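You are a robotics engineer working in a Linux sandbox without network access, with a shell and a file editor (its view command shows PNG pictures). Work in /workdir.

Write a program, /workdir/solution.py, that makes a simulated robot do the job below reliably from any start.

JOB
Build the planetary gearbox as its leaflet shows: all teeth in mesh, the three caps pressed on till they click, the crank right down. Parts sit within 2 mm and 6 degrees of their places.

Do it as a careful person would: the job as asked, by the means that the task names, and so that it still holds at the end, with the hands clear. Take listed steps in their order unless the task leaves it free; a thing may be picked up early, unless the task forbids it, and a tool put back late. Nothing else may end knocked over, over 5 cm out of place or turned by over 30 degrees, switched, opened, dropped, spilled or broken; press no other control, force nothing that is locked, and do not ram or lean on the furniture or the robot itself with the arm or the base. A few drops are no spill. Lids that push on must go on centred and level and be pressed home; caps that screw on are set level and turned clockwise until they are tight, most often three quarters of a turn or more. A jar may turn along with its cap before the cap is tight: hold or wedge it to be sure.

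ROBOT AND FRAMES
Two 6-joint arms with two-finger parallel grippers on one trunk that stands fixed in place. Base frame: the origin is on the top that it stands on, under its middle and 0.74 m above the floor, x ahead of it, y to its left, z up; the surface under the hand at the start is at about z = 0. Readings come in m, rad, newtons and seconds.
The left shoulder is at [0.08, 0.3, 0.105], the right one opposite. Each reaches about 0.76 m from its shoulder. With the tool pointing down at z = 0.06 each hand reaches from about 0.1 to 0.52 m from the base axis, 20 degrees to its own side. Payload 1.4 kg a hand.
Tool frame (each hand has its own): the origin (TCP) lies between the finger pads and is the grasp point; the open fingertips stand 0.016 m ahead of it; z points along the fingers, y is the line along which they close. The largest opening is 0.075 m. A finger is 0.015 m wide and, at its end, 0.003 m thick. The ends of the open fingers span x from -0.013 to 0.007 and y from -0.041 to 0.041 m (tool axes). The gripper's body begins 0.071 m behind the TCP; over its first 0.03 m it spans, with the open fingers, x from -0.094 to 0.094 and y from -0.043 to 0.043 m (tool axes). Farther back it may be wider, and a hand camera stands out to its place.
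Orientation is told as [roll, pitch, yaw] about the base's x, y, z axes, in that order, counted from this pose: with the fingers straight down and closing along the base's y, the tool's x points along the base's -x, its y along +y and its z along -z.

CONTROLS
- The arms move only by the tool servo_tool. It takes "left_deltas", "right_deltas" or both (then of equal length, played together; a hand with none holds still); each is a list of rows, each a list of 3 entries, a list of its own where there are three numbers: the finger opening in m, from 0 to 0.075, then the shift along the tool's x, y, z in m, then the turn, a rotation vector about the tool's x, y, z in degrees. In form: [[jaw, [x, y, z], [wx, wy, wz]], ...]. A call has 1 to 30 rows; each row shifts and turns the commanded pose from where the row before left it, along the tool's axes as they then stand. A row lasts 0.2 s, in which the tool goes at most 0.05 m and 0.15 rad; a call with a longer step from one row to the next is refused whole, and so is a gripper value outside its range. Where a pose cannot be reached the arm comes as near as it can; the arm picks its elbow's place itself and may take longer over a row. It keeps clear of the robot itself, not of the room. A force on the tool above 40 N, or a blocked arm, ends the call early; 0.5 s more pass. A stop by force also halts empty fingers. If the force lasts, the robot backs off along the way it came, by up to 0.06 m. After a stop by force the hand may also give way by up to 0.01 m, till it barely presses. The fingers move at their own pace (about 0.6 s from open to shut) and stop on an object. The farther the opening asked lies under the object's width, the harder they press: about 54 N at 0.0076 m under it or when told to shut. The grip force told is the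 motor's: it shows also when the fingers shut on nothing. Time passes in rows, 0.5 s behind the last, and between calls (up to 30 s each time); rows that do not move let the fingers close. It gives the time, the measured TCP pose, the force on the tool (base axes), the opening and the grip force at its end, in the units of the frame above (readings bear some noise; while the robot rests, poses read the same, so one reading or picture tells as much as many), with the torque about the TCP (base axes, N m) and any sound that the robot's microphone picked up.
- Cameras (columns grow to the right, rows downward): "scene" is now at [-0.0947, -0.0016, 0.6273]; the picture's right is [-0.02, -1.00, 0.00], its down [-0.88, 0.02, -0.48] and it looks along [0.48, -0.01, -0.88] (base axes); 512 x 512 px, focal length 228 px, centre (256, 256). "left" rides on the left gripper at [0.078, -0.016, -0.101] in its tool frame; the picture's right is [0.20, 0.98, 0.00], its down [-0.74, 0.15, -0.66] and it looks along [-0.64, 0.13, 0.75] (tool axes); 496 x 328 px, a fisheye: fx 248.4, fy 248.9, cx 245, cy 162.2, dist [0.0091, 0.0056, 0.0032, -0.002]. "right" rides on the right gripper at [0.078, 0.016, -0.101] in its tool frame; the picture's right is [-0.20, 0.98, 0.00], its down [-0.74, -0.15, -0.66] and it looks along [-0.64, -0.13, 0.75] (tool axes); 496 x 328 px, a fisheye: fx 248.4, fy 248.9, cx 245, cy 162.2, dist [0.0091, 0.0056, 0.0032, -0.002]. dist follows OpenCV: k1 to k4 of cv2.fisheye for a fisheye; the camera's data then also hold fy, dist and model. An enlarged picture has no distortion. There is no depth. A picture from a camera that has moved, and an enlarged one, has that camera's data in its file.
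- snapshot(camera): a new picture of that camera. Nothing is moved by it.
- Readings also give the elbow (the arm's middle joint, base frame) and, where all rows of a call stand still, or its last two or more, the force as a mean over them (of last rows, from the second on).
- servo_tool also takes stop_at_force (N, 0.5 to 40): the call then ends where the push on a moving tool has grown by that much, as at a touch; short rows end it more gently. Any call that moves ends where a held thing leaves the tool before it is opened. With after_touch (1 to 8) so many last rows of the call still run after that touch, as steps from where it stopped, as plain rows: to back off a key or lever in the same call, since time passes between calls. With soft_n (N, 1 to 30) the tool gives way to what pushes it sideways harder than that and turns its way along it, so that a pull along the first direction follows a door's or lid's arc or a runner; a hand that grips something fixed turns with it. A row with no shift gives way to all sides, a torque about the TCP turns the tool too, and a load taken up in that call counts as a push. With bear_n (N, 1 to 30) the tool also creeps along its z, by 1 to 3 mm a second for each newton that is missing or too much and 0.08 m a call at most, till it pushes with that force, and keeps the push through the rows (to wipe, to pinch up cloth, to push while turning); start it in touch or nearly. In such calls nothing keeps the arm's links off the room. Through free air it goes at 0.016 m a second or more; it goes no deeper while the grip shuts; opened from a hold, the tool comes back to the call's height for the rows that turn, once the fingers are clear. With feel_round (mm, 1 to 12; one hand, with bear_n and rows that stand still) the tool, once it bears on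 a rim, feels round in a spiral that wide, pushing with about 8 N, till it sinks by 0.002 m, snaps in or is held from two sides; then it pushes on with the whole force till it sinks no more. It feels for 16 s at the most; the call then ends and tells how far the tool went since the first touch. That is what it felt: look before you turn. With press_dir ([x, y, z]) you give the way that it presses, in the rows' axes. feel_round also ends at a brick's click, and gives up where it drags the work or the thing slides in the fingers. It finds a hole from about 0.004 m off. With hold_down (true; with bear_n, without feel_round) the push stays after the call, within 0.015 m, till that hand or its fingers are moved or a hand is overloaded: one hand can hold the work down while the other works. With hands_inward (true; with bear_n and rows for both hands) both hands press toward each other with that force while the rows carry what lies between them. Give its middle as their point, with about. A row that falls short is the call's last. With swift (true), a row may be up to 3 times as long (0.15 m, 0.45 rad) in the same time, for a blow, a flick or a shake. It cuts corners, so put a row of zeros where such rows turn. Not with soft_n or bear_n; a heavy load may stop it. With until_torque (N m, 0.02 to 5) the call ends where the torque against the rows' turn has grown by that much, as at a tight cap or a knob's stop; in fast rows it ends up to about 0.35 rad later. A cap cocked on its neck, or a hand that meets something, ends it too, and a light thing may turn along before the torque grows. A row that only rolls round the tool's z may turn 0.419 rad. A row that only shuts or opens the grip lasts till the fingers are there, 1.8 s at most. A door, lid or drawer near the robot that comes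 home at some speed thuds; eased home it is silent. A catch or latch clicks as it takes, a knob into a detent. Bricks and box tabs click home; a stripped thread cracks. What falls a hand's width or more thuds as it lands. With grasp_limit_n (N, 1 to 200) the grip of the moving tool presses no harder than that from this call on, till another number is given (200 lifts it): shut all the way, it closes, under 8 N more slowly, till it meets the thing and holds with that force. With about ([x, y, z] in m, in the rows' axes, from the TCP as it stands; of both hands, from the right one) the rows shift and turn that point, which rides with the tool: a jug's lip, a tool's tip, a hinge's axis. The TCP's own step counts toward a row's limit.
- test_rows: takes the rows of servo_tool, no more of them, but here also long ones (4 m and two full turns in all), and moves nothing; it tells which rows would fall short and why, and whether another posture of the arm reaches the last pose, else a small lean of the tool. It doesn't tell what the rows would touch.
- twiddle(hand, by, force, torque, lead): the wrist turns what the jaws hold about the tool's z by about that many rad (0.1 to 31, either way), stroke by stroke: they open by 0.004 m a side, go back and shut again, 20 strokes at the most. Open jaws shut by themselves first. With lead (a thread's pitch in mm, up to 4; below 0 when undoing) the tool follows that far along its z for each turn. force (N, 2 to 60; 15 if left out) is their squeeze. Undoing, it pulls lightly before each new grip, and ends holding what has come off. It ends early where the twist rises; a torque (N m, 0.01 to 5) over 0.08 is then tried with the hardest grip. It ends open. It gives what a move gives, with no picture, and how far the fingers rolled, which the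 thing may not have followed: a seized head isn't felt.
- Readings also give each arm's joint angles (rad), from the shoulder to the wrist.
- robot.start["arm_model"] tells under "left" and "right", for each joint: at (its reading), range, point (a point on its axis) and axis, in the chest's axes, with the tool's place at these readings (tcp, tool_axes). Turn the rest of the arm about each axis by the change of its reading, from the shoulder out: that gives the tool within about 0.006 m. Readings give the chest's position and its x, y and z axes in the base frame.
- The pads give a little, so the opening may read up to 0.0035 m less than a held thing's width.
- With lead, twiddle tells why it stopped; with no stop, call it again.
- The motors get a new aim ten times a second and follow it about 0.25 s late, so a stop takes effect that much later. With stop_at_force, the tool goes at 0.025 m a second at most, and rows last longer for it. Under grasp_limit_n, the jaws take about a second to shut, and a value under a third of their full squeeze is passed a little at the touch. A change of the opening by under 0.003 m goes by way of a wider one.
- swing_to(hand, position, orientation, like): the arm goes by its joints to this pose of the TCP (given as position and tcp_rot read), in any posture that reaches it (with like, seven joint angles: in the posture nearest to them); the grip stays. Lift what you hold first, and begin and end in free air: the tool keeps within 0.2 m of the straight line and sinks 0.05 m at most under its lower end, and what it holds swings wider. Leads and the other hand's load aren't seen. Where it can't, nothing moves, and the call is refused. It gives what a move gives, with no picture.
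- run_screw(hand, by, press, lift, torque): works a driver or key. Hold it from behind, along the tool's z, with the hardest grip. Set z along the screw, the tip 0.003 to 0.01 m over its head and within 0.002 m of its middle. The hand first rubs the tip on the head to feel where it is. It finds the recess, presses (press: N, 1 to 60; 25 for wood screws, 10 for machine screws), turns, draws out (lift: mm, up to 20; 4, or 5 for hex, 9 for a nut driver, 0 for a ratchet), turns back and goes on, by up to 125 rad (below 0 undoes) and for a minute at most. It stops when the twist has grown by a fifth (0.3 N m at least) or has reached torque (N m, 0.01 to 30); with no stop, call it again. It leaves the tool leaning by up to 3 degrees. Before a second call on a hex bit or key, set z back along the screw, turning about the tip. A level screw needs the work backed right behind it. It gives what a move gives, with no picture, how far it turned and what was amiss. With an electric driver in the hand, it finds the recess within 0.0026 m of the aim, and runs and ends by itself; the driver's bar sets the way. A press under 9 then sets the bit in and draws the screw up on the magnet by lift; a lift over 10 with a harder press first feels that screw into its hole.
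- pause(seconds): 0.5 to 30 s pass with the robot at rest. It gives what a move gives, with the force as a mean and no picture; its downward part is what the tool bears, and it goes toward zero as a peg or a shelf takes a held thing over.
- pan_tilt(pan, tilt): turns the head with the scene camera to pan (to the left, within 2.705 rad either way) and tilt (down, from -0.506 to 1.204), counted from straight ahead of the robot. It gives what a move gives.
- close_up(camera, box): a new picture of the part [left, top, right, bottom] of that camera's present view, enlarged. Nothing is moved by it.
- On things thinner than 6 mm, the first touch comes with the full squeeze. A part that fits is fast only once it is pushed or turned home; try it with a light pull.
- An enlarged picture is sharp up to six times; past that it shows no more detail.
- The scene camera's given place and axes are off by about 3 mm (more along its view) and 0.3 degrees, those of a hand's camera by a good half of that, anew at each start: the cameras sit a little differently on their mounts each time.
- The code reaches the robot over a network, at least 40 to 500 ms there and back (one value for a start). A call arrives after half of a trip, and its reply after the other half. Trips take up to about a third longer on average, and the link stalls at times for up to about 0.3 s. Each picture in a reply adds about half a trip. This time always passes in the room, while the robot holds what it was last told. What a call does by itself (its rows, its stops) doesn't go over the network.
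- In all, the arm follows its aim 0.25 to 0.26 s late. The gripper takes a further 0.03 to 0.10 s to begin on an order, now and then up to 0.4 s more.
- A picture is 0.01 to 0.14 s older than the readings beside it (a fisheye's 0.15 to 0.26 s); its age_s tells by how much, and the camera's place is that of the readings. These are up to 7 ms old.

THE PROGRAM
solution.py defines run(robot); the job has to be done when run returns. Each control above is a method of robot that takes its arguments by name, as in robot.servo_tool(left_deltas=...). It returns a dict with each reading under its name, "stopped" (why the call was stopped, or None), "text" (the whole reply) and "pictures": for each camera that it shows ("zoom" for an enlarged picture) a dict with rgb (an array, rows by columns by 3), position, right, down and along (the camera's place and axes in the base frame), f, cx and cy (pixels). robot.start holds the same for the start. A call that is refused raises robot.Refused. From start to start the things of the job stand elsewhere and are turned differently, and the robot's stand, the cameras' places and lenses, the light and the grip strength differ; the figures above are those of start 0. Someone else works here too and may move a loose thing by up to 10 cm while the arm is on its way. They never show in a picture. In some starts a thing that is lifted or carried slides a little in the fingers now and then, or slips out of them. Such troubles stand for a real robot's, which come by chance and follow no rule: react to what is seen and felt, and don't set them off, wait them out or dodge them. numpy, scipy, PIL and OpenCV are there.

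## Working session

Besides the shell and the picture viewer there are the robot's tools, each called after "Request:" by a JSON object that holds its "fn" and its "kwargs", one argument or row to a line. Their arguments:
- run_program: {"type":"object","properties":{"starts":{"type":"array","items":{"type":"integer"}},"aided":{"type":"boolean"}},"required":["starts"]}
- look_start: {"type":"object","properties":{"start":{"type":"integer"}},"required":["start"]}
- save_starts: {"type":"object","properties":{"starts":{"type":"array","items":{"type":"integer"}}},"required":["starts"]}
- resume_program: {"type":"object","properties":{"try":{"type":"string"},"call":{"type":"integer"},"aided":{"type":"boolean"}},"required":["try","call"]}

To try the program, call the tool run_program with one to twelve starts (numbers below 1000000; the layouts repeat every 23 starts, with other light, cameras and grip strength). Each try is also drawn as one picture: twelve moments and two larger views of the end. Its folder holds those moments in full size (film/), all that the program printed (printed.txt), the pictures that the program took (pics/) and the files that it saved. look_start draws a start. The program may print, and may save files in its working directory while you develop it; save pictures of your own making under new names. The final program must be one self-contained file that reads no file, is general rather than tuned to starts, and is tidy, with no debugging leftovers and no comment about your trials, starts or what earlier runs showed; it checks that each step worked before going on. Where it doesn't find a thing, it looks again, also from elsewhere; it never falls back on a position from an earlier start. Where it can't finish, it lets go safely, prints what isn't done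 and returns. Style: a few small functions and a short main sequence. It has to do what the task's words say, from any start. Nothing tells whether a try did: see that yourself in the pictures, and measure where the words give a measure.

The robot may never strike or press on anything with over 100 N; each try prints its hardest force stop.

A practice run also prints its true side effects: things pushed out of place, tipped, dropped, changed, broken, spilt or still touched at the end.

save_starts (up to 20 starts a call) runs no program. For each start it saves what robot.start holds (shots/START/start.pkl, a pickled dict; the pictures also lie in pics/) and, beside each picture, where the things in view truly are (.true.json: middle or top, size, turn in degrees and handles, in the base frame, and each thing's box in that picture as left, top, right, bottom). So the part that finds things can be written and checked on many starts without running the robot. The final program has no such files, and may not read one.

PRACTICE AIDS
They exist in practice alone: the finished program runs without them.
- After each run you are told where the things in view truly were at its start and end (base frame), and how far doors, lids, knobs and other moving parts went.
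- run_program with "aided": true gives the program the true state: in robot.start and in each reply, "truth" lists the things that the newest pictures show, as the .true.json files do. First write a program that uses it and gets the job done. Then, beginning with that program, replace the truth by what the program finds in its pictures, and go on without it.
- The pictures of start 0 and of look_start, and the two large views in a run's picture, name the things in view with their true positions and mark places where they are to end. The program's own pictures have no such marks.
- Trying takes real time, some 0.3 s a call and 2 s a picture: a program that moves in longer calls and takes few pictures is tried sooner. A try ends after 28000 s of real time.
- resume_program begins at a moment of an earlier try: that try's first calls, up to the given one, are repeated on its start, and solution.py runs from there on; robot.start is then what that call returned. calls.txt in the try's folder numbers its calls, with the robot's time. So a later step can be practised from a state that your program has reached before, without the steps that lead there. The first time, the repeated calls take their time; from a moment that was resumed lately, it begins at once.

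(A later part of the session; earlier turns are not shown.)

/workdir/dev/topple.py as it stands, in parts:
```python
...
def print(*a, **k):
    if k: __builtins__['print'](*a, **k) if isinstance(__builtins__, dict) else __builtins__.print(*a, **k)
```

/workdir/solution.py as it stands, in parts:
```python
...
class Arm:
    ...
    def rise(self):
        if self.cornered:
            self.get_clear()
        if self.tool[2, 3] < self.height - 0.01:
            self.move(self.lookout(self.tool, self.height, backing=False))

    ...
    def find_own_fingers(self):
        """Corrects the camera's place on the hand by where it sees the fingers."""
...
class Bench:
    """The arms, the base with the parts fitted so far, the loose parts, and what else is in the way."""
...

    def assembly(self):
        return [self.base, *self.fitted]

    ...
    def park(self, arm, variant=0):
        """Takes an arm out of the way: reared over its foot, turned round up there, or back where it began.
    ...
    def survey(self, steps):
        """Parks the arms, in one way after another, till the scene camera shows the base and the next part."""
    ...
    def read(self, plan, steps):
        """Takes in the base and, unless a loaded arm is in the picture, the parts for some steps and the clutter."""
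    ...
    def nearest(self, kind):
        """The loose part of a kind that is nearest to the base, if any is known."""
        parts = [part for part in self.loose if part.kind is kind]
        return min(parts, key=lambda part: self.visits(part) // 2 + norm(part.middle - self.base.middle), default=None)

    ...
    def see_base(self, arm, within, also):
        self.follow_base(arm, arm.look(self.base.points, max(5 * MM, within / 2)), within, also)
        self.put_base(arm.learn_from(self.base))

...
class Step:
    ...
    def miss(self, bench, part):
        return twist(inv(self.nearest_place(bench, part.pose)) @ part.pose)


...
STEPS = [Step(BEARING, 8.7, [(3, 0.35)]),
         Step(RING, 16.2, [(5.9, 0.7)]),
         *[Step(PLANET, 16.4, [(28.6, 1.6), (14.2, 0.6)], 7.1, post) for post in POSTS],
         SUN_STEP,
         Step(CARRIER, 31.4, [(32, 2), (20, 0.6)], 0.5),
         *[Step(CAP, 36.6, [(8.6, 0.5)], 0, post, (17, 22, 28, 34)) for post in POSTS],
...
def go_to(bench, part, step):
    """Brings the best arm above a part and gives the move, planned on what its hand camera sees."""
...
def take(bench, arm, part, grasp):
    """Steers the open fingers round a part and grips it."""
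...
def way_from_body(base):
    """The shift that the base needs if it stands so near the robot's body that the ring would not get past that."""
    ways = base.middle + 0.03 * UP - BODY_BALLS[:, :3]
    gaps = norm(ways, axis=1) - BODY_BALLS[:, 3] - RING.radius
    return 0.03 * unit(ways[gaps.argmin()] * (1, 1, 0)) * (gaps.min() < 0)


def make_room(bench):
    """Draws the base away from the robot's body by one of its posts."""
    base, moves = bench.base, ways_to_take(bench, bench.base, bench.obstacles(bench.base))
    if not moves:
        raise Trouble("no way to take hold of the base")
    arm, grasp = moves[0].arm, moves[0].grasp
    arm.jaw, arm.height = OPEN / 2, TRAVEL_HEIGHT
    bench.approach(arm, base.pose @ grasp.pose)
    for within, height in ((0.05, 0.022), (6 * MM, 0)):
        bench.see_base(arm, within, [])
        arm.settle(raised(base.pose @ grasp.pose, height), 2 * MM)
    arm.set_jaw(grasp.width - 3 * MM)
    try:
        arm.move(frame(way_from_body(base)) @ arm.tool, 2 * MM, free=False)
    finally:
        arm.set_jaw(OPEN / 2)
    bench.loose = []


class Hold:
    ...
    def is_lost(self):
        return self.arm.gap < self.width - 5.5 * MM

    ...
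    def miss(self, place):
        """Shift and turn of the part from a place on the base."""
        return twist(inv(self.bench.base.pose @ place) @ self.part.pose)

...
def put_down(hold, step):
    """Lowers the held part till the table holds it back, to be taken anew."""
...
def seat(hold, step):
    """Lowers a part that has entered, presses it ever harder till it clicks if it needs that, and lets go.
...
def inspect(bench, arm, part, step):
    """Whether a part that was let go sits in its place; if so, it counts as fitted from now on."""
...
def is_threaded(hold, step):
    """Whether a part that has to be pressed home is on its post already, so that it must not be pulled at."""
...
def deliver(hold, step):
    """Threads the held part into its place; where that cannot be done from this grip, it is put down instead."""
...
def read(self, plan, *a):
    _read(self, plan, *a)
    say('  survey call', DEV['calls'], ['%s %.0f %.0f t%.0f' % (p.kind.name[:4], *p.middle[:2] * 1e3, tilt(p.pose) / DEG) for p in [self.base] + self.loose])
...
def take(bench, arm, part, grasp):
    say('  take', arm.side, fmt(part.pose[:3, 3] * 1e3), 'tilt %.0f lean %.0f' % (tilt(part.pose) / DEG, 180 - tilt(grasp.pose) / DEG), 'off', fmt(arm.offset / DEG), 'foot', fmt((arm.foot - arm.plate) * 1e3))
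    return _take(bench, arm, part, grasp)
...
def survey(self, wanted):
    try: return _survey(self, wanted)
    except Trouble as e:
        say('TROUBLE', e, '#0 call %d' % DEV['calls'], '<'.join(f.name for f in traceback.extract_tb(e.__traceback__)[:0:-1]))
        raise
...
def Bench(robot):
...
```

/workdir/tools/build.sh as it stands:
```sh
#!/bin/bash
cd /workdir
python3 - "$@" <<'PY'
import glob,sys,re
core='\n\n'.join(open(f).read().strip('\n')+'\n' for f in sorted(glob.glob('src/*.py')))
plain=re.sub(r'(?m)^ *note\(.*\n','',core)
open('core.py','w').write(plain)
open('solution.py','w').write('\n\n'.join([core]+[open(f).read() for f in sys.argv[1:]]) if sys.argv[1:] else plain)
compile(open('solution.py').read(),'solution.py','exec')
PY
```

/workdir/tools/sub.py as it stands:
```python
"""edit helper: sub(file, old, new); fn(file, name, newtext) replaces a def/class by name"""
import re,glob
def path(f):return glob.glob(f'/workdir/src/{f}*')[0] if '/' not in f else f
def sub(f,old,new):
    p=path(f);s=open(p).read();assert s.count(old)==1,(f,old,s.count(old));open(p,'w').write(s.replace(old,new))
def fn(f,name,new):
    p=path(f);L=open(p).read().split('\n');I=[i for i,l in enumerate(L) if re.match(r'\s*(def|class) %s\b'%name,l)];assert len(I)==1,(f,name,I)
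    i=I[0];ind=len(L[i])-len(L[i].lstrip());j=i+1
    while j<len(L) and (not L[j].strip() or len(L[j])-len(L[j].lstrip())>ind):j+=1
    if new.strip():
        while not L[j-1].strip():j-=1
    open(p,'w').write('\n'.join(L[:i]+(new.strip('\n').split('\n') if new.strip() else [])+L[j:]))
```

View /workdir/tmp/a.png

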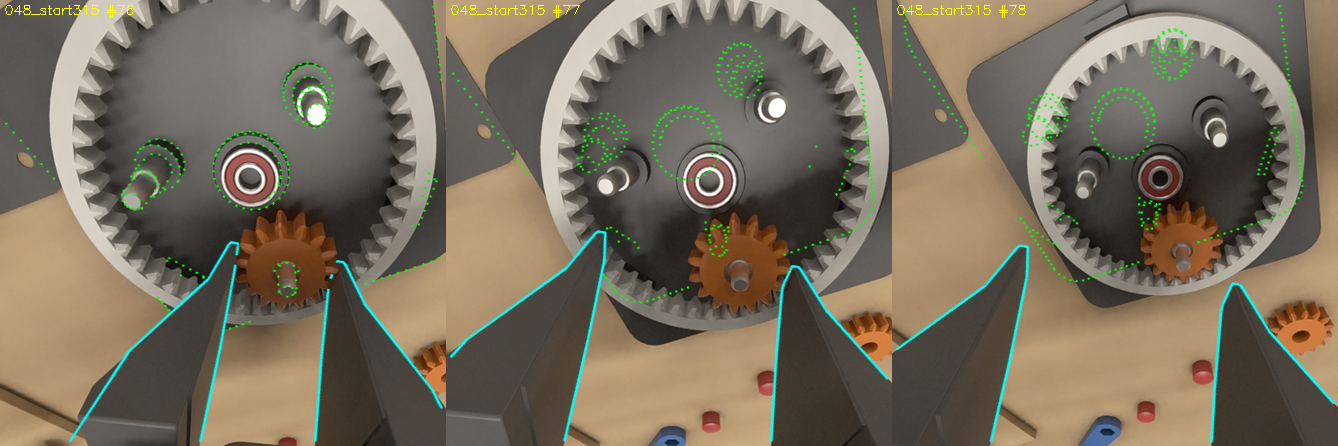

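```bash
cd /workdir && cp -r src tmp/src_048 && tools/build.sh && awk 'length>120' solution.py; wc solution.py; sed -n 1,157p solution.py; cat src/30_vision.py
```

```text
 1641 10512 80865 solution.py
"""Builds the planetary gearbox of the leaflet, steering each part home by the hand cameras."""
from collections import namedtuple
from contextlib import suppress
from functools import lru_cache

import cv2
import numpy as np
from numpy.linalg import inv, norm, solve
from scipy.spatial import KDTree
from scipy.spatial.transform import Rotation

MM, DEG, TAU = 1e-3, np.pi / 180, 2 * np.pi
UP = np.array([0.0, 0.0, 1.0])


class Trouble(Exception):
    """A step did not go as planned."""


# ---------------------------------------------------------------- poses (4 x 4 matrices)

def frame(p=(0, 0, 0), R=np.eye(3)):
    T = np.eye(4)
    T[:3, :3], T[:3, 3] = R, p
    return T


def turn(vector):
    return frame(R=cv2.Rodrigues(np.array(vector, float))[0])


def rx(a):
    return turn((a, 0, 0))


def ry(a):
    return turn((0, a, 0))


def rz(a):
    return turn((0, 0, a))


def raised(T, height):
    return frame(height * UP) @ T


def apply(T, points):
    return np.asarray(points) @ T[:3, :3].T + T[:3, 3]


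def bottom(T, points):
    return (points @ T[2, :3]).min() + T[2, 3]


def twist(T):
    return np.r_[T[:3, 3], Rotation.from_matrix(T[:3, :3]).as_rotvec()]


def untwist(v):
    return frame(v[:3]) @ turn(v[3:])


def between(A, B):
    """Shift and turn from A to B, in the outer axes."""
    return np.r_[B[:3, 3] - A[:3, 3], twist(B @ inv(A))[3:]]


def moved(T, step):
    return frame(T[:3, 3] + step[:3], (turn(step[3:]) @ T)[:3, :3])


def tilt(T):
    return np.arccos(np.clip(T[2, 2], -1, 1))


def yaw(T):
    return np.arctan2(T[1, 0] - T[0, 1], T[0, 0] + T[1, 1])


def wrap(a, period=TAU):
    return (a + period / 2) % period - period / 2


def unit(v):
    return v / (norm(v, axis=-1, keepdims=True) + 1e-18)


# ---------------------------------------------------------------- meshes

class Mesh:
    """A surface of quads, made of lofts: stacks of closed outlines with equally many corners.
    What is whiter than its surroundings by more than the glare is taken for a reflection in it."""

    def __init__(self, lofts, creases=True, glare=256):
        quads, edges, nv, nq = [], [], 0, 0
        for m, n, _ in map(np.shape, lofts):
            v, q = nv + np.arange(m * n).reshape(m, n), nq + np.arange((m - 1) * n).reshape(m - 1, n)
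            w = np.roll(v, -1, 1)
            quads.append(np.stack([v[:-1], w[:-1], w[1:], v[1:]], -1).reshape(-1, 4))
            edges.append(np.stack([v[1:-1], w[1:-1], q[:-1], q[1:]], -1).reshape(-1, 4))
            edges.append(np.stack([v[:-1], v[1:], q, np.roll(q, 1, 1)], -1).reshape(-1, 4))
            nv, nq = nv + v.size, nq + q.size
        self.lofts, self.glare, self.vertices = lofts, glare, np.vstack([L.reshape(-1, 3) for L in lofts])
        self.edges, self.quads = np.vstack(edges), self.vertices[np.vstack(quads)]
        across = np.cross(self.quads[:, 2] - self.quads[:, 0], self.quads[:, 3] - self.quads[:, 1])
        self.middles, self.normals, self.areas = self.quads.mean(1), unit(across), norm(across, axis=1)
        self.sharp = creases & ((self.normals[self.edges[:, 2]] * self.normals[self.edges[:, 3]]).sum(1) < 0.6)

    def scatter(self, count):
        """Points spread over the surface."""
        chance = np.random.default_rng(0)
        a, b, c, d = chance.choice(self.quads, count, p=self.areas / self.areas.sum()).transpose(1, 0, 2)
        s, t = chance.random((2, count, 1))
        return (a + s * (b - a)) * (1 - t) + (d + s * (c - d)) * t

    def facing(self, T):
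        """Which quads face the camera; T is the mesh's pose in the camera's axes."""
        return ((inv(T)[:3, 3] - self.middles) * self.normals).sum(1) > 0

    def hides(self, T, points):
        """Which of the points (camera axes) lie behind the mesh."""
        front = self.facing(T)
        quads, normals = apply(T, self.quads[front]), self.normals[front] @ T[:3, :3].T
        near = (points - 0.4 * MM * unit(points)).astype(np.float32)
        hidden = near @ normals.T.astype(np.float32) < np.float32((quads.mean(1) * normals).sum(1) - 0.03 * MM)
        for i in range(4):
            hidden &= near @ unit(np.cross(quads[:, i], quads[:, i - 1])).T.astype(np.float32) >= 0
        return hidden.any(1)

    def outline(self, pose, view, others=(), count=700):
        """Points (mesh axes) on the edges that a view shows, their normals in the picture and their spacing."""
        T = view.inverse @ pose
        left, right = self.facing(T)[self.edges[:, 2:]].T
        ends = view.project(pose, self.vertices)[self.edges[:, :2]]
        inside = ((ends.max(1) > 0) & (ends.min(1) < len(view.rgb))).all(1) & view.covers(ends, -1500).all(1)
        shown = ((left != right) | (left & self.sharp)) & inside
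        along = ends[shown, 1] - ends[shown, 0]
        way = np.r_[0, np.cumsum(norm(along, axis=1))]
        spacing = max(1.5, way[-1] / count)
        i, t = np.divmod(np.interp(np.arange(0.5, way[-1], spacing), way, np.arange(len(way))), 1)
        i = i.astype(int)
        first, last = self.vertices[self.edges[shown, :2][i].T]
        points, rim = first + t[:, None] * (last - first), (left != right)[shown][i]
        uv = view.project(pose, points)
        keep = view.covers(uv, 5)
        for mesh, where in [(self, pose), *others]:
            keep[keep] = ~mesh.hides(view.inverse @ where, apply(T, points[keep]))
        keep &= rim | (KDTree(uv[keep & rim]).query(uv)[0] > 3.5)
        return points[keep], unit(along[i[keep]])[:, ::-1] * (1, -1), spacing


def arc(radius, first, last, count, at=(0, 0)):
    angles = np.linspace(first, last, count) * DEG
    return radius * np.c_[np.cos(angles), np.sin(angles)] + at


# ---------------------------------------------------------------- fitting meshes to pictures

Fit = namedtuple("Fit", "pose score length")
NEAR_REACHES, FAR_REACHES = (10, 5, 3, 2), (16, 10, 6, 4, 3, 2)


def camera_pose(picture):
    axes = np.c_[picture["right"], picture["down"], picture["along"]]
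    return frame(picture["position"], Rotation.from_matrix(axes).as_matrix())


def hues(rgb):
    """Logarithms of red over green and of green over blue."""
    return -np.diff(np.log(rgb + np.float32(4)), axis=-1)


class View:
    """A picture without distortion, with its camera's pose and colour cast."""

    def __init__(self, picture, pose, cast=0.0):
        self.rgb, self.pose, self.cast = picture["rgb"].astype(np.float32), pose, cast
        self.f, self.centre = picture["f"], np.array([picture["cx"], picture["cy"]]) - 0.5
        self.white = np.median(self.rgb[::8, ::8].min(2))

    @property
    def inverse(self):
        return inv(self.pose)

    def pixels(self, seen):
        return self.centre + self.f * seen[..., :2] / np.maximum(seen[..., 2:], MM)

    def project(self, pose, points):
        return self.pixels(apply(self.inverse @ pose, points))

    def covers(self, uv, margin=0):
        return ((uv >= margin) & (uv <= len(self.rgb) - 1 - margin)).all(-1)

    def sample(self, uv):
        return cv2.remap(self.rgb, uv.astype(np.float32), None, cv2.INTER_CUBIC, borderMode=cv2.BORDER_REPLICATE)

    def edges_near(self, uv, normals, reach, glare):
        """Offsets along the normals and weights of the three clearest colour steps near each pixel."""
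        steps = np.arange(-reach - 2, reach + 2.1, 0.5)
        line, aside = uv[:, None] + steps[:, None] * normals[:, None], normals[:, None, ::-1] * (1, -1)
        colour = sum(self.sample(line + k * aside) for k in (-1, 0, 1))
        colour /= np.maximum(1, colour.min(2, keepdims=True) / 3 / (self.white + glare))
        slope = norm(colour[:, 4:] + colour[:, 3:-1] - colour[:, 1:-3] - colour[:, :-4], axis=2) / 9
        a, b, c = slope[:, :-2], slope[:, 1:-1], slope[:, 2:]
        peaks = b * ((b >= a) & (b > c) & (b > 3) & (b > 0.25 * b.max(1, keepdims=True)))
        offsets = steps[3:-3] + 0.25 * (a - c) / np.minimum(a - 2 * b + c, -1e-3)
        best = np.argsort(-peaks, 1)[:, :3]
        clear = np.clip(colour.mean((1, 2))[:, None] / 27, 8, 15)
        weights = np.minimum(peaks / clear, 1) * (peaks / (peaks.max(1, keepdims=True) + 1e-6))**0.8
        return np.take_along_axis(offsets, best, 1), np.take_along_axis(weights, best, 1)


class Match:
    """A mesh's edges in one view, paired with the colour steps near them."""

    def __init__(self, view, pose, points, normals, reach, glare):
        self.view, self.points, self.normals, self.uv = view, points, normals, view.project(pose, points)
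        self.offsets, self.weights = view.edges_near(self.uv, normals, reach, glare)

    def equations(self, pose, spread):
        """For each point: its motion with the pose, how many pixels it is off, and its weight."""
        T = self.view.inverse @ pose
        seen = apply(T, self.points)
        misses = self.offsets - ((self.view.pixels(seen) - self.uv) * self.normals).sum(1, keepdims=True)
        weights = self.weights * np.maximum(1 - (misses / spread)**2, 0)**2
        slant = (self.normals * seen[:, :2]).sum(1) / seen[:, 2]
        shift = self.view.f / seen[:, 2:] * np.c_[self.normals, -slant] @ T[:3, :3]
        likeliest = np.arange(len(seen)), weights.argmax(1)
        return np.c_[shift, np.cross(self.points, shift), misses[likeliest], weights[likeliest]]


def fit(mesh, guess, views, others=(), reaches=NEAR_REACHES, doubt=(0.02, 0.02, 0.02, 0.2, 0.2, 0.2)):
    """The pose near the guess at which the mesh's edges lie on those in the views, and how well (0 to 1)."""
    pose, prior = guess, np.diag(1 / np.square(doubt))
    for k, reach in enumerate(reaches):
        if k % 2 == 0:
            outlines = [(view, *mesh.outline(pose, view, others)) for view in views]
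        matches = [Match(view, pose, points, normals, reach, mesh.glare)
                   for view, points, normals, _ in outlines if len(points) > 15]
        if not matches:
            return Fit(guess, 0.0, 1e3)
        for spread in reach * np.array([1.8, 1.4, 1.1, 0.9, 0.75]):
            rows = np.vstack([match.equations(pose, spread) for match in matches])
            J, miss, weight = rows[:, :6], rows[:, 6], rows[:, 7] / spread**2
            step = solve(J.T * weight @ J + prior, J.T @ (weight * miss) + prior @ twist(inv(pose) @ guess))
            pose = pose @ untwist(step)
    return Fit(pose, rows[:, 7].mean(), sum(len(points) * spacing for _, points, _, spacing in outlines))


def slide(mesh, guess, view, others, distance, level=False):
    """The guess shifted by up to a distance, across the view or level, to where most of its edges meet colour steps."""
    points, normals, _ = mesh.outline(guess, view, others, 400)
    size = int(len(view.rgb) / max(2.0, view.f * distance / (view.inverse @ guess)[2, 3] / 20))
    small = cv2.resize(view.rgb, (size, size), interpolation=cv2.INTER_AREA)
    slopes = cv2.Sobel(small, -1, 1, 0) + 1j * cv2.Sobel(small, -1, 0, 1)
    grain = np.pad((slopes**2).sum(2) / ((abs(slopes)**2).sum(2) + 60**2), 1)
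    shifts = np.mgrid[-20:21, -20:21].reshape(2, -1).T * distance / 20 @ (frame() if level else view.pose)[:3, :2].T
    uv = view.project(frame(), apply(guess, points) + shifts[:, None])
    u, v = ((uv + 0.5) * size / len(view.rgb) + 1).clip(0, size + 1).astype(int).T
    return frame(shifts[((normals @ (1, -1j))**2 @ grain[v, u]).real.argmax()]) @ guess
```

```bash
cd /workdir && cat > src/90_main.py <<'E'
# ---------------------------------------------------------------- the job

ATTEMPTS = 12


def fetch(bench, step):
    """Takes the part for a step; false if it proves to sit in its place already."""
    part = bench.nearest(step.kind)
    move = go_to(bench, part, step)
    if norm(step.miss(bench, part)[:2]) < 0.03:
        bench.see_base(move.arm, 0.05, [part])
        if inspect(bench, move.arm, part, step):
            return False
    take(bench, move.arm, part, move.grasp)
    return True


def finish(hold, step):
    """Seats a threaded part and tells whether it sits. In doubt it gets a second look from higher up."""
    with suppress(Trouble):
        seat(hold, step)
        if inspect(hold.bench, hold.arm, hold.part, step):
            return True
    hold.arm.rise()
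    return inspect(hold.bench, hold.arm, hold.part, step)


def attempt(bench, step):
    """One go at a step; true if its part now sits in its place."""
    if not (bench.fitted or bench.hold) and bench.setbacks < 3 and way_from_body(bench.base).any():
        make_room(bench)
        return False
    if not bench.hold and not fetch(bench, step):
        return True
    hold = bench.hold
    return (is_threaded(hold, step) or deliver(hold, step)) and finish(hold, step)


def accomplish(bench, steps):
    """Works at the first of the steps till its part sits. After any trouble the loose parts are sought anew."""
    bench.begin_step()
    troubled = False
    for _ in range(ATTEMPTS):
        try:
            if troubled or not bench.nearest(steps[0].kind):
                bench.survey(steps)
            troubled = False
            if attempt(bench, steps[0]):
                return True
        except (Trouble, bench.robot.Refused) as trouble:
            print(f"Fitting the {steps[0].kind.name}: {trouble}.")
            bench.setbacks, troubled = bench.setbacks + 1, True
    return False


def withdraw(bench, steps):
    """Puts down what is still held and takes the hands clear."""
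    if bench.hold and not bench.hold.is_lost():
        with suppress(Trouble, bench.robot.Refused):
            put_down(bench.hold, steps[0])
    for arm in bench.arms:
        with suppress(Trouble, bench.robot.Refused):
            bench.park(arm)


def run(robot):
    bench, steps = Bench(robot), list(STEPS)
    for arm in bench.arms:
        arm.find_own_fingers()
    while steps and accomplish(bench, steps):
        steps.pop(0)
    withdraw(bench, steps)
    print("Not fitted: " + ", ".join(step.kind.name for step in steps) if steps else "The gearbox is built.")
E
python - <<'E'
import sys;sys.path.insert(0,'tools')
from sub import *
sub('60','''    def assembly(self):
''','''    def begin_step(self):
        """Forgets the failures and the click of the step before."""
        self.setbacks, self.tried, self.sought = 0, [], []
        for arm in self.arms:
            arm.clicked = False

    def assembly(self):
''')
sub('80','''    """Draws the base away from the robot's body by one of its posts."""''','''    """Draws the base away from the robot's body by one of its posts; the loose parts are then to be sought anew."""''')
E
tools/build.sh && awk 'length>120' solution.py; grep -nE "open\(|pickle|truth|note\(\"|start [0-9]|TODO|print" solution.py; python - <<'E'
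import ast,re
s=open('/workdir/solution.py').read()
t=ast.parse(s)
names=[n.name for n in ast.walk(t) if isinstance(n,(ast.FunctionDef,ast.ClassDef))]
names+=[x.id for n in t.body if isinstance(n,ast.Assign) for tt in n.targets for x in ast.walk(tt) if isinstance(x,ast.Name)]
print([n for n in set(names) if len(re.findall(r'\b'+n+r'\b',s))<2])
print(sorted([(n.end_lineno-n.lineno+1,n.name) for n in ast.walk(t) if isinstance(n,ast.FunctionDef)])[-6:])
E
python -c "import solution"
```

```text
1634:            print(f"Fitting the {steps[0].kind.name}: {trouble}.")
1656:    print("Not fitted: " + ", ".join(step.kind.name for step in steps) if steps else "The gearbox is built.")
[]
[(18, 'take_aim'), (19, 'places'), (20, 'outline'), (20, 'take'), (21, 'read'), (25, 'detour_move')]
```

Request:
{"fn": "run_program", "kwargs": {
  "starts": [63,64,65,66,67,68,58,62,253,254,255,256]
}}

```text
start 63: the program ran to its end; ended at 906 s after 804 calls; force stops 0; side effects: none; picture: runs/049_start63/film.png
truly, at the start (base frame, m): gearbox base middle [0.183, 0.032, 0.023], turned -179.0 degrees; red-sealed bearing middle [0.276, -0.144, 0.022], turned -95.0 degrees; ring gear middle [0.361, 0.269, 0.007], turned 77.0 degrees; planet gear middle [0.222, 0.153, 0.007], turned 157.0 degrees; planet gear middle [0.083, 0.172, 0.007], turned -107.0 degrees; planet gear middle [0.224, 0.266, 0.007], turned 47.0 degrees; sun gear middle [0.126, -0.142, 0.027], turned 61.0 degrees; three-armed carrier middle [0.405, -0.188, 0.022], turned -87.0 degrees; crank middle [0.379, 0.053, 0.017], turned 73.0 degrees; post cap middle [0.479, 0.157, 0.007], turned -162.0 degrees; post cap middle [0.43, 0.142, 0.007], turned -126.0 degrees; post cap middle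 [0.459, 0.104, 0.007], turned -165.0 degrees; gearbox parts board middle [0.351, -0.185, 0.012], turned -95.0 degrees; thumb nut middle [0.33, 0.425, 0.015], turned -90.0 degrees; thumb nut middle [0.33, 0.485, 0.015], turned -90.0 degrees; reject tray middle [0.22, 0.435, 0.013], turned -90.0 degrees
truly, at the end (base frame, m): gearbox base middle [0.184, 0.03, 0.023], turned 180.0 degrees; ring gear middle [0.184, 0.029, 0.024], turned 36.0 degrees; planet gear middle [0.184, -0.004, 0.024], turned 122.0 degrees; planet gear middle [0.213, 0.046, 0.024], turned -119.0 degrees; planet gear middle [0.155, 0.047, 0.024], turned -44.0 degrees; sun gear middle [0.184, 0.031, 0.037], turned 92.0 degrees; three-armed carrier middle [0.195, 0.037, 0.034], turned -60.0 degrees; crank middle [0.164, 0.043, 0.067], turned 150.0 degrees; post cap middle [0.155, 0.047, 0.043], turned -177.0 degrees; post cap middle [0.184, -0.004, 0.043], turned -141.0 degrees; post cap middle [0.213, 0.047, 0.043], turned -152.0 degrees; thumb nut middle [0.33, 0.425, 0.015], turned -90.0 degrees; thumb nut middle [0.33, 0.485, 0.015], turned -90.0 degrees
The gearbox is built.

start 64: the program ran to its end; ended at 765 s after 737 calls; force stops 0; side effects: none; picture: runs/049_start64/film.png
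truly, at the start (base frame, m): gearbox base middle [0.224, -0.223, 0.023], turned 62.0 degrees; red-sealed bearing middle [0.247, -0.428, 0.022], turned -83.0 degrees; ring gear middle [0.35, 0.037, 0.007], turned -93.0 degrees; planet gear middle [0.231, -0.025, 0.007], turned -57.0 degrees; planet gear middle [0.137, -0.028, 0.007], turned 81.0 degrees; planet gear middle [0.183, 0.064, 0.007], turned -4.0 degrees; sun gear middle [0.132, -0.441, 0.027], turned -75.0 degrees; three-armed carrier middle [0.383, -0.444, 0.022], turned -75.0 degrees; crank middle [0.405, -0.324, 0.017], turned -178.0 degrees; post cap middle [0.388, -0.186, 0.007], turned -130.0 degrees; post cap middle [0.357, -0.124, 0.007], turned -145.0 degrees; post cap middle [0.404, -0.137, 0.007], turned -159.0 degrees; slatted cowl middle [0.36, 0.335, 0.01], turned -90.0 degrees; thumb nut middle [0.33, 0.235, 0.015], turned -90.0 degrees; thumb nut middle [0.33, 0.175, 0.015], turned -90.0 degrees; printhead leaflet middle [0.559, 0.36, 0.133], turned -90.0 degrees
truly, at the end (base frame, m): gearbox base middle [0.286, -0.252, 0.023], turned 63.0 degrees; ring gear middle [0.287, -0.252, 0.024], turned -137.0 degrees; planet gear middle [0.256, -0.237, 0.024], turned -85.0 degrees; planet gear middle [0.288, -0.286, 0.024], turned 14.0 degrees; planet gear middle [0.314, -0.234, 0.024], turned -62.0 degrees; sun gear middle [0.285, -0.252, 0.037], turned 31.0 degrees; three-armed carrier middle [0.296, -0.245, 0.034], turned -57.0 degrees; crank middle [0.265, -0.242, 0.067], turned 153.0 degrees; post cap middle [0.288, -0.286, 0.043], turned 157.0 degrees; post cap middle [0.314, -0.234, 0.043], turned -130.0 degrees; printhead leaflet middle [0.559, 0.36, 0.133], turned -90.0 degrees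; thumb nut middle [0.33, 0.235, 0.015], turned -90.0 degrees; slatted cowl middle [0.36, 0.335, 0.01], turned -90.0 degrees; gearbox leaflet middle [0.606, -0.246, 0.133], turned -84.0 degrees; thumb nut middle [0.33, 0.175, 0.015], turned -90.0 degrees; gearbox parts board middle [0.329, -0.453, 0.012], turned -83.0 degrees
Fitting the bearing: the bearing is not where it was.
The gearbox is built.

start 65: the program ran to its end; ended at 876 s after 725 calls; force stops 0; side effects: none; picture: runs/049_start65/film.png
truly, at the start (base frame, m): gearbox base middle [0.278, 0.076, 0.023], turned -136.0 degrees; red-sealed bearing middle [0.127, -0.009, 0.022], turned -133.0 degrees; ring gear middle [0.495, 0.189, 0.007], turned -7.0 degrees; planet gear middle [0.143, 0.23, 0.007], turned 9.0 degrees; planet gear middle [0.372, 0.275, 0.007], turned -91.0 degrees; planet gear middle [0.318, 0.389, 0.007], turned -58.0 degrees; sun gear middle [0.081, 0.119, 0.027], turned -30.0 degrees; three-armed carrier middle [0.202, -0.124, 0.022], turned -125.0 degrees; crank middle [0.335, -0.043, 0.017], turned -105.0 degrees; post cap middle [0.379, 0.133, 0.007], turned 66.0 degrees; post cap middle [0.463, 0.042, 0.007], turned -100.0 degrees; post cap middle [0.217, -0.008, 0.007], turned -122.0 degrees; reject tray middle [0.534, 0.435, 0.013], turned -135.0 degrees; thumb nut middle [0.605, 0.35, 0.015], turned -135.0 degrees; gearbox parts board middle [0.161, -0.088, 0.012], turned -133.0 degrees; thumb nut middle [0.647, 0.392, 0.015], turned -135.0 degrees
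truly, at the end (base frame, m): gearbox base middle [0.278, 0.076, 0.023], turned -136.0 degrees; red-sealed bearing middle [0.278, 0.076, 0.013], turned -107.0 degrees; ring gear middle [0.278, 0.076, 0.024], turned -64.0 degrees; planet gear middle [0.302, 0.052, 0.024], turned 26.0 degrees; planet gear middle [0.288, 0.109, 0.024], turned -120.0 degrees; planet gear middle [0.245, 0.068, 0.024], turned -118.0 degrees; sun gear middle [0.278, 0.076, 0.037], turned 13.0 degrees; three-armed carrier middle [0.282, 0.088, 0.034], turned -16.0 degrees; crank middle [0.294, 0.06, 0.067], turned -46.0 degrees; post cap middle [0.288, 0.109, 0.043], turned 32.0 degrees; post cap middle [0.245, 0.068, 0.043], turned -53.0 degrees
The gearbox is built.

start 66: the program ran to its end; ended at 884 s after 670 calls; force stops 0; side effects: none; picture: runs/049_start66/film.png
truly, at the start (base frame, m): gearbox base middle [0.23, -0.2, 0.023], turned 6.0 degrees; red-sealed bearing middle [0.223, -0.33, 0.022], turned -91.0 degrees; ring gear middle [0.312, 0.074, 0.007], turned -78.0 degrees; planet gear middle [0.161, -0.074, 0.007], turned -138.0 degrees; planet gear middle [0.256, -0.073, 0.007], turned -111.0 degrees; planet gear middle [0.085, -0.033, 0.007], turned -74.0 degrees; sun gear middle [0.277, -0.475, 0.027], turned 102.0 degrees; three-armed carrier middle [0.356, -0.364, 0.022], turned -83.0 degrees; crank middle [0.452, -0.376, 0.017], turned -107.0 degrees; post cap middle [0.378, -0.072, 0.007], turned -75.0 degrees; post cap middle [0.354, -0.216, 0.007], turned 45.0 degrees; post cap middle [0.378, -0.258, 0.007], turned -72.0 degrees; thumb nut middle [0.33, 0.285, 0.015], turned -90.0 degrees; thumb nut middle [0.33, 0.225, 0.015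], turned -90.0 degrees; slatted cowl middle [0.36, 0.385, 0.01], turned -90.0 degrees; gearbox parts board middle [0.301, -0.365, 0.012], turned -91.0 degrees
truly, at the end (base frame, m): gearbox base middle [0.23, -0.201, 0.023], turned 7.0 degrees; ring gear middle [0.23, -0.201, 0.024], turned -76.0 degrees; planet gear middle [0.203, -0.221, 0.024], turned -145.0 degrees; planet gear middle [0.226, -0.167, 0.024], turned -100.0 degrees; planet gear middle [0.261, -0.214, 0.024], turned -28.0 degrees; sun gear middle [0.23, -0.201, 0.037], turned 159.0 degrees; three-armed carrier middle [0.228, -0.188, 0.034], turned 7.0 degrees; crank middle [0.251, -0.21, 0.067], turned -23.0 degrees; post cap middle [0.226, -0.167, 0.043], turned 67.0 degrees; post cap middle [0.203, -0.221, 0.043], turned 23.0 degrees; gearbox parts board middle [0.301, -0.365, 0.012], turned -91.0 degrees; thumb nut middle [0.33, 0.285, 0.015], turned -90.0 degrees; gearbox leaflet middle [0.598, -0.25, 0.133], turned -88.0 degrees; thumb nut middle [0.33, 0.225, 0.015], turned -90.0 degrees
The gearbox is built.

start 67: the program ran to its end; ended at 771 s after 706 calls; force stops 0; side effects: none; picture: runs/049_start67/film.png
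truly, at the start (base frame, m): gearbox base middle [0.248, -0.177, 0.023], turned -84.0 degrees; red-sealed bearing middle [0.277, -0.361, 0.022], turned -89.0 degrees; ring gear middle [0.395, 0.079, 0.007], turned 142.0 degrees; planet gear middle [0.258, -0.048, 0.007], turned 57.0 degrees; planet gear middle [0.18, -0.023, 0.007], turned -104.0 degrees; planet gear middle [0.178, 0.058, 0.007], turned 84.0 degrees; sun gear middle [0.319, -0.445, 0.037], turned 97.0 degrees; three-armed carrier middle [0.41, -0.391, 0.022], turned -81.0 degrees; crank middle [0.379, -0.273, 0.017], turned -59.0 degrees; post cap middle [0.362, -0.06, 0.007], turned -140.0 degrees; post cap middle [0.431, -0.116, 0.007], turned 161.0 degrees; post cap middle [0.372, -0.135, 0.007], turned -54.0 degrees; thumb nut middle [0.33, 0.285, 0.015], turned -90.0 degrees; thumb nut middle [0.33, 0.225, 0.015], turned -90.0 degrees; slatted cowl middle [0.36, 0.385, 0.01], turned -90.0 degrees; gearbox parts board middle [0.355, -0.394, 0.012], turned -89.0 degrees
truly, at the end (base frame, m): gearbox base middle [0.25, -0.178, 0.023], turned -85.0 degrees; ring gear middle [0.25, -0.178, 0.024], turned 79.0 degrees; planet gear middle [0.284, -0.176, 0.024], turned 23.0 degrees; planet gear middle [0.231, -0.15, 0.024], turned -146.0 degrees; planet gear middle [0.236, -0.209, 0.024], turned 48.0 degrees; sun gear middle [0.251, -0.178, 0.037], turned 130.0 degrees; three-armed carrier middle [0.263, -0.177, 0.034], turned -85.0 degrees; crank middle [0.274, -0.176, 0.067], turned 5.0 degrees; post cap middle [0.231, -0.151, 0.043], turned -130.0 degrees; post cap middle [0.236, -0.209, 0.043], turned 75.0 degrees; gearbox parts board middle [0.355, -0.394, 0.012], turned -89.0 degrees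; thumb nut middle [0.33, 0.285, 0.015], turned -90.0 degrees; thumb nut middle [0.33, 0.225, 0.015], turned -90.0 degrees; printhead leaflet middle [0.559, 0.41, 0.133], turned -90.0 degrees; slatted cowl middle [0.36, 0.385, 0.01], turned -90.0 degrees; reject tray middle [0.22, 0.235, 0.013], turned -90.0 degrees
The gearbox is built.

start 68: the program ran to its end; ended at 837 s after 718 calls; force stops 0; side effects: none; picture: runs/049_start68/film.png
truly, at the start (base frame, m): gearbox base middle [0.31, -0.235, 0.023], turned -95.0 degrees; red-sealed bearing middle [0.287, -0.395, 0.022], turned -103.0 degrees; ring gear middle [0.375, -0.001, 0.007], turned -98.0 degrees; planet gear middle [0.167, -0.156, 0.007], turned 158.0 degrees; planet gear middle [0.084, -0.142, 0.007], turned 24.0 degrees; planet gear middle [0.215, 0.024, 0.007], turned -104.0 degrees; sun gear middle [0.171, -0.465, 0.027], turned 77.0 degrees; three-armed carrier middle [0.41, -0.455, 0.022], turned -95.0 degrees; crank middle [0.44, -0.28, 0.017], turned 2.0 degrees; post cap middle [0.466, -0.134, 0.007], turned -73.0 degrees; post cap middle [0.422, -0.113, 0.007], turned -14.0 degrees; post cap middle [0.478, -0.325, 0.007], turned 75.0 degrees; slatted cowl middle [0.36, 0.335, 0.01], turned -90.0 degrees; thumb nut middle [0.33, 0.235, 0.015], turned -90.0 degrees; thumb nut middle [0.33, 0.175, 0.015], turned -90.0 degrees; printhead leaflet middle [0.559, 0.36, 0.133], turned -90.0 degrees
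truly, at the end (base frame, m): gearbox base middle [0.312, -0.237, 0.023], turned -96.0 degrees; ring gear middle [0.312, -0.237, 0.024], turned -149.0 degrees; planet gear middle [0.345, -0.24, 0.024], turned 119.0 degrees; planet gear middle [0.298, -0.206, 0.024], turned -24.0 degrees; planet gear middle [0.292, -0.264, 0.024], turned -167.0 degrees; sun gear middle [0.312, -0.236, 0.037], turned 169.0 degrees; three-armed carrier middle [0.325, -0.238, 0.034], turned -96.0 degrees; crank middle [0.336, -0.239, 0.067], turned -6.0 degrees; post cap middle [0.298, -0.206, 0.043], turned -136.0 degrees; post cap middle [0.292, -0.264, 0.043], turned 142.0 degrees; thumb nut middle [0.33, 0.235, 0.015], turned -90.0 degrees; printhead leaflet middle [0.559, 0.36, 0.133], turned -90.0 degrees; slatted cowl middle [0.36, 0.335, 0.01], turned -90.0 degrees; gearbox parts board middle [0.356, -0.445, 0.012], turned -103.0 degrees; gearbox leaflet middle [0.62, -0.236, 0.133], turned -86.0 degrees; thumb nut middle [0.33, 0.175, 0.015], turned -90.0 degrees
The gearbox is built.

start 58: the program ran to its end; ended at 905 s after 730 calls; force stops 0; side effects: none; picture: runs/049_start58/film.png
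truly, at the start (base frame, m): gearbox base middle [0.148, -0.147, 0.023], turned 87.0 degrees; ring gear middle [0.408, 0.049, 0.007], turned 152.0 degrees; planet gear middle [0.328, -0.079, 0.007], turned -110.0 degrees; planet gear middle [0.145, -0.02, 0.007], turned -61.0 degrees; planet gear middle [0.258, 0.059, 0.007], turned 107.0 degrees; sun gear middle [0.173, -0.523, 0.014], turned 144.0 degrees; three-armed carrier middle [0.294, -0.396, 0.022], turned -81.0 degrees; crank middle [0.41, -0.308, 0.017], turned -66.0 degrees; post cap middle [0.349, -0.14, 0.007], turned -110.0 degrees; post cap middle [0.445, -0.238, 0.007], turned -106.0 degrees; post cap middle [0.421, -0.077, 0.007], turned 71.0 degrees; thumb nut middle [0.33, 0.285, 0.015], turned -90.0 degrees; thumb nut middle [0.33, 0.225, 0.015], turned -90.0 degrees; slatted cowl middle [0.36, 0.385, 0.01], turned -90.0 degrees; printhead leaflet middle [0.559, 0.41, 0.133], turned -90.0 degrees; reject tray middle [0.22, 0.235, 0.013], turned -90.0 degrees
truly, at the end (base frame, m): gearbox base middle [0.148, -0.147, 0.023], turned 87.0 degrees; ring gear middle [0.149, -0.147, 0.024], turned -134.0 degrees; planet gear middle [0.163, -0.178, 0.024], turned -114.0 degrees; planet gear middle [0.115, -0.145, 0.024], turned -92.0 degrees; planet gear middle [0.167, -0.119, 0.024], turned 102.0 degrees; sun gear middle [0.149, -0.147, 0.037], turned -2.0 degrees; three-armed carrier middle [0.155, -0.136, 0.034], turned -33.0 degrees; crank middle [0.162, -0.128, 0.067], turned 56.0 degrees; post cap middle [0.115, -0.145, 0.043], turned -127.0 degrees; post cap middle [0.163, -0.177, 0.043], turned 100.0 degrees; thumb nut middle [0.33, 0.285, 0.015], turned -90.0 degrees; thumb nut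 middle [0.33, 0.225, 0.015], turned -90.0 degrees; printhead leaflet middle [0.559, 0.41, 0.133], turned -90.0 degrees; slatted cowl middle [0.36, 0.385, 0.01], turned -90.0 degrees; gearbox parts board middle [0.24, -0.399, 0.012], turned -89.0 degrees; reject tray middle [0.22, 0.235, 0.013], turned -90.0 degrees
The gearbox is built.

start 62: the program ran to its end; ended at 1207 s after 784 calls; force stops 0; side effects: none; picture: runs/049_start62/film.png
truly, at the start (base frame, m): gearbox base middle [0.104, -0.139, 0.023], turned -82.0 degrees; ring gear middle [0.386, 0.095, 0.007], turned 4.0 degrees; planet gear middle [0.267, -0.054, 0.007], turned 48.0 degrees; planet gear middle [0.252, 0.034, 0.007], turned -146.0 degrees; planet gear middle [0.176, 0.001, 0.007], turned -62.0 degrees; sun gear middle [0.137, -0.446, 0.027], turned 157.0 degrees; three-armed carrier middle [0.309, -0.373, 0.022], turned -67.0 degrees; crank middle [0.366, -0.241, 0.017], turned -47.0 degrees; post cap middle [0.395, -0.063, 0.007], turned -168.0 degrees; post cap middle [0.294, -0.124, 0.007], turned 142.0 degrees; post cap middle [0.334, -0.182, 0.007], turned -90.0 degrees; thumb nut middle [0.33, 0.285, 0.015], turned -90.0 degrees; thumb nut middle [0.33, 0.225, 0.015], turned -90.0 degrees; slatted cowl middle [0.36, 0.385, 0.01], turned -90.0 degrees; printhead leaflet middle [0.559, 0.41, 0.133], turned -90.0 degrees; gearbox parts board middle [0.257, -0.389, 0.012], turned -75.0 degrees
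truly, at the end (base frame, m): gearbox base middle [0.113, -0.126, 0.023], turned -85.0 degrees; ring gear middle [0.113, -0.126, 0.024], turned -71.0 degrees; planet gear middle [0.093, -0.099, 0.024], turned -16.0 degrees; planet gear middle [0.098, -0.157, 0.024], turned -137.0 degrees; planet gear middle [0.146, -0.123, 0.024], turned -17.0 degrees; sun gear middle [0.113, -0.126, 0.037], turned -57.0 degrees; three-armed carrier middle [0.126, -0.125, 0.034], turned -85.0 degrees; crank middle [0.1, -0.107, 0.067], turned 124.0 degrees; post cap middle [0.098, -0.157, 0.043], turned -159.0 degrees; post cap middle [0.146, -0.123, 0.043], turned 145.0 degrees; thumb nut middle [0.33, 0.285, 0.015], turned -90.0 degrees; thumb nut middle [0.33, 0.225, 0.015], turned -90.0 degrees; printhead leaflet middle [0.559, 0.41, 0.133], turned -90.0 degrees; slatted cowl middle [0.36, 0.385, 0.01], turned -90.0 degrees; gearbox parts board middle [0.257, -0.389, 0.012], turned -75.0 degrees; reject tray middle [0.22, 0.235, 0.013], turned -90.0 degrees
The gearbox is built.

start 253: the program ran to its end; ended at 978 s after 816 calls; force stops 0; side effects: none; picture: runs/049_start253/film.png
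truly, at the start (base frame, m): gearbox base middle [0.24, -0.063, 0.023], turned -105.0 degrees; red-sealed bearing middle [0.294, -0.247, 0.022], turned -79.0 degrees; ring gear middle [0.422, 0.123, 0.007], turned -81.0 degrees; planet gear middle [0.205, 0.071, 0.007], turned -161.0 degrees; planet gear middle [0.224, 0.162, 0.007], turned -74.0 degrees; planet gear middle [0.097, 0.141, 0.007], turned 34.0 degrees; sun gear middle [0.237, -0.236, 0.025], turned -102.0 degrees; three-armed carrier middle [0.43, -0.252, 0.022], turned -71.0 degrees; crank middle [0.431, -0.133, 0.017], turned 154.0 degrees; post cap middle [0.357, -0.024, 0.007], turned -100.0 degrees; post cap middle [0.472, 0.022, 0.007], turned 52.0 degrees; post cap middle [0.41, -0.001, 0.007], turned -124.0 degrees; thumb nut middle [0.33, 0.325, 0.015], turned -90.0 degrees; gearbox parts board middle [0.377, -0.265, 0.012], turned -79.0 degrees; thumb nut middle [0.33, 0.385, 0.015], turned -90.0 degrees; reject tray middle [0.22, 0.335, 0.013], turned -90.0 degrees
truly, at the end (base frame, m): gearbox base middle [0.243, -0.061, 0.023], turned -105.0 degrees; ring gear middle [0.243, -0.061, 0.024], turned -154.0 degrees; planet gear middle [0.275, -0.07, 0.024], turned -140.0 degrees; planet gear middle [0.234, -0.029, 0.024], turned -93.0 degrees; planet gear middle [0.219, -0.085, 0.024], turned 28.0 degrees; sun gear middle [0.242, -0.062, 0.037], turned -70.0 degrees; three-armed carrier middle [0.255, -0.065, 0.034], turned -105.0 degrees; crank middle [0.225, -0.078, 0.067], turned -135.0 degrees; post cap middle [0.275, -0.07, 0.043], turned -123.0 degrees; post cap middle [0.219, -0.085, 0.043], turned 26.0 degrees; post cap middle [0.234, -0.028, 0.043], turned 142.0 degrees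; gearbox parts board middle [0.377, -0.265, 0.012], turned -79.0 degrees; thumb nut middle [0.33, 0.325, 0.015], turned -90.0 degrees; thumb nut middle [0.33, 0.385, 0.015], turned -90.0 degrees; reject tray middle [0.22, 0.335, 0.013], turned -90.0 degrees
Fitting the planet gear: the planet gear is not where it was.
The gearbox is built.

start 254: the program ran to its end; ended at 956 s after 771 calls; force stops 0; side effects: none; picture: runs/049_start254/film.png
truly, at the start (base frame, m): gearbox base middle [0.163, 0.026, 0.023], turned -141.0 degrees; red-sealed bearing middle [0.241, -0.19, 0.022], turned -70.0 degrees; ring gear middle [0.389, 0.295, 0.007], turned 170.0 degrees; planet gear middle [0.306, 0.146, 0.007], turned -101.0 degrees; planet gear middle [0.135, 0.204, 0.007], turned -135.0 degrees; planet gear middle [0.25, 0.326, 0.007], turned 32.0 degrees; sun gear middle [0.153, -0.187, 0.027], turned 149.0 degrees; three-armed carrier middle [0.377, -0.176, 0.022], turned -62.0 degrees; crank middle [0.313, 0.032, 0.017], turned -44.0 degrees; post cap middle [0.442, 0.165, 0.007], turned -170.0 degrees; post cap middle [0.457, -0.016, 0.007], turned 87.0 degrees; post cap middle [0.413, -0.043, 0.007], turned -125.0 degrees; gearbox parts board middle [0.326, -0.196, 0.012], turned -70.0 degrees; thumb nut middle [0.33, 0.425, 0.015], turned -90.0 degrees; thumb nut middle [0.33, 0.485, 0.015], turned -90.0 degrees; reject tray middle [0.22, 0.435, 0.013], turned -90.0 degrees
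truly, at the end (base frame, m): gearbox base middle [0.163, 0.026, 0.023], turned -141.0 degrees; ring gear middle [0.164, 0.026, 0.024], turned 86.0 degrees; planet gear middle [0.176, 0.057, 0.024], turned -122.0 degrees; planet gear middle [0.185, -0.001, 0.024], turned -123.0 degrees; planet gear middle [0.13, 0.021, 0.024], turned -5.0 degrees; sun gear middle [0.163, 0.026, 0.037], turned -171.0 degrees; three-armed carrier middle [0.168, 0.038, 0.034], turned -21.0 degrees; crank middle [0.178, 0.008, 0.067], turned -51.0 degrees; post cap middle [0.13, 0.021, 0.043], turned -163.0 degrees; post cap middle [0.176, 0.057, 0.043], turned 131.0 degrees; gearbox parts board middle [0.326, -0.196, 0.012], turned -70.0 degrees
The gearbox is built.

start 255: the program ran to its end; ended at 1049 s after 726 calls; force stops 0; side effects: none; picture: runs/049_start255/film.png
truly, at the start (base frame, m): gearbox base middle [0.26, -0.273, 0.023], turned -59.0 degrees; red-sealed bearing middle [0.227, -0.426, 0.022], turned -90.0 degrees; ring gear middle [0.384, -0.021, 0.007], turned -67.0 degrees; planet gear middle [0.185, -0.133, 0.007], turned -76.0 degrees; planet gear middle [0.238, -0.028, 0.007], turned -71.0 degrees; planet gear middle [0.127, -0.003, 0.007], turned 4.0 degrees; sun gear middle [0.282, -0.568, 0.027], turned 57.0 degrees; three-armed carrier middle [0.36, -0.458, 0.022], turned -82.0 degrees; crank middle [0.397, -0.303, 0.017], turned 95.0 degrees; post cap middle [0.443, -0.197, 0.007], turned 124.0 degrees; post cap middle [0.405, -0.211, 0.007], turned 63.0 degrees; post cap middle [0.357, -0.141, 0.007], turned 148.0 degrees; slatted cowl middle [0.36, 0.285, 0.01], turned -90.0 degrees; cooling fan middle [0.345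, 0.385, 0.005], turned -90.0 degrees; printhead leaflet middle [0.559, 0.31, 0.133], turned -90.0 degrees; thumb nut middle [0.33, 0.185, 0.015], turned -90.0 degrees
truly, at the end (base frame, m): gearbox base middle [0.26, -0.272, 0.023], turned -59.0 degrees; ring gear middle [0.26, -0.272, 0.024], turned -103.0 degrees; planet gear middle [0.289, -0.255, 0.024], turned -108.0 degrees; planet gear middle [0.23, -0.256, 0.024], turned -156.0 degrees; planet gear middle [0.261, -0.306, 0.024], turned -82.0 degrees; sun gear middle [0.259, -0.272, 0.037], turned 86.0 degrees; three-armed carrier middle [0.271, -0.265, 0.034], turned -59.0 degrees; crank middle [0.239, -0.261, 0.067], turned 150.0 degrees; post cap middle [0.261, -0.306, 0.043], turned 50.0 degrees; post cap middle [0.289, -0.255, 0.043], turned 80.0 degrees; printhead leaflet middle [0.559, 0.31, 0.133], turned -90.0 degrees; slatted cowl middle [0.36, 0.285, 0.01], turned -90.0 degrees; thumb nut middle [0.33, 0.185, 0.015], turned -90.0 degrees; cooling fan middle [0.345, 0.385, 0.005], turned -90.0 degrees; burnt hotend middle [0.232, 0.452, 0.024], turned -90.0 degrees; thumb nut middle [0.33, 0.125, 0.015], turned -90.0 degrees
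The gearbox is built.

start 256: the program ran to its end; ended at 1069 s after 875 calls; force stops 0; side effects: none; picture: runs/049_start256/film.png
truly, at the start (base frame, m): gearbox base middle [0.29, -0.26, 0.023], turned -90.0 degrees; ring gear middle [0.396, -0.059, 0.007], turned -80.0 degrees; planet gear middle [0.176, -0.144, 0.007], turned -31.0 degrees; planet gear middle [0.273, -0.074, 0.007], turned -45.0 degrees; planet gear middle [0.125, -0.068, 0.007], turned -149.0 degrees; sun gear middle [0.184, -0.553, 0.014], turned -35.0 degrees; three-armed carrier middle [0.292, -0.428, 0.022], turned -87.0 degrees; crank middle [0.436, -0.368, 0.017], turned -74.0 degrees; post cap middle [0.466, -0.288, 0.007], turned 3.0 degrees; post cap middle [0.427, -0.202, 0.007], turned -18.0 degrees; post cap middle [0.421, -0.289, 0.007], turned -94.0 degrees; slatted cowl middle [0.36, 0.285, 0.01], turned -90.0 degrees; cooling fan middle [0.345, 0.385, 0.005], turned -90.0 degrees; printhead leaflet middle [0.559, 0.31, 0.133], turned -90.0 degrees; thumb nut middle [0.33, 0.185, 0.015], turned -90.0 degrees; thumb nut middle [0.33, 0.125, 0.015], turned -90.0 degrees
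truly, at the end (base frame, m): gearbox base middle [0.29, -0.26, 0.023], turned -90.0 degrees; ring gear middle [0.29, -0.26, 0.024], turned -113.0 degrees; planet gear middle [0.324, -0.26, 0.024], turned -77.0 degrees; planet gear middle [0.273, -0.231, 0.024], turned -78.0 degrees; planet gear middle [0.273, -0.289, 0.024], turned 140.0 degrees; sun gear middle [0.29, -0.26, 0.037], turned 125.0 degrees; three-armed carrier middle [0.303, -0.26, 0.034], turned -90.0 degrees; crank middle [0.314, -0.26, 0.067], turned 0.0 degrees; post cap middle [0.273, -0.289, 0.043], turned -21.0 degrees; post cap middle [0.273, -0.231, 0.043], turned -89.0 degrees; printhead leaflet middle [0.559, 0.31, 0.133], turned -90.0 degrees; slatted cowl middle [0.36, 0.285, 0.01], turned -90.0 degrees; thumb nut middle [0.33, 0.185, 0.015], turned -90.0 degrees; gearbox leaflet middle [0.606, -0.379, 0.133], turned -86.0 degrees; cooling fan middle [0.345, 0.385, 0.005], turned -90.0 degrees; burnt hotend middle [0.232, 0.452, 0.024], turned -90.0 degrees
Fitting the ring gear: the right arm stopped: stopped in row 9 (right hand): the held thing left the tool; the commanded pose is now the measured one.
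Fitting the ring gear: the ring gear is not in the hand.
Fitting the ring gear: the right arm stopped: stopped in row 1 (right hand): the held thing left the tool; the commanded pose is now the measured one.
Fitting the planet gear: the planet gear is not where it was.
The gearbox is built.
```

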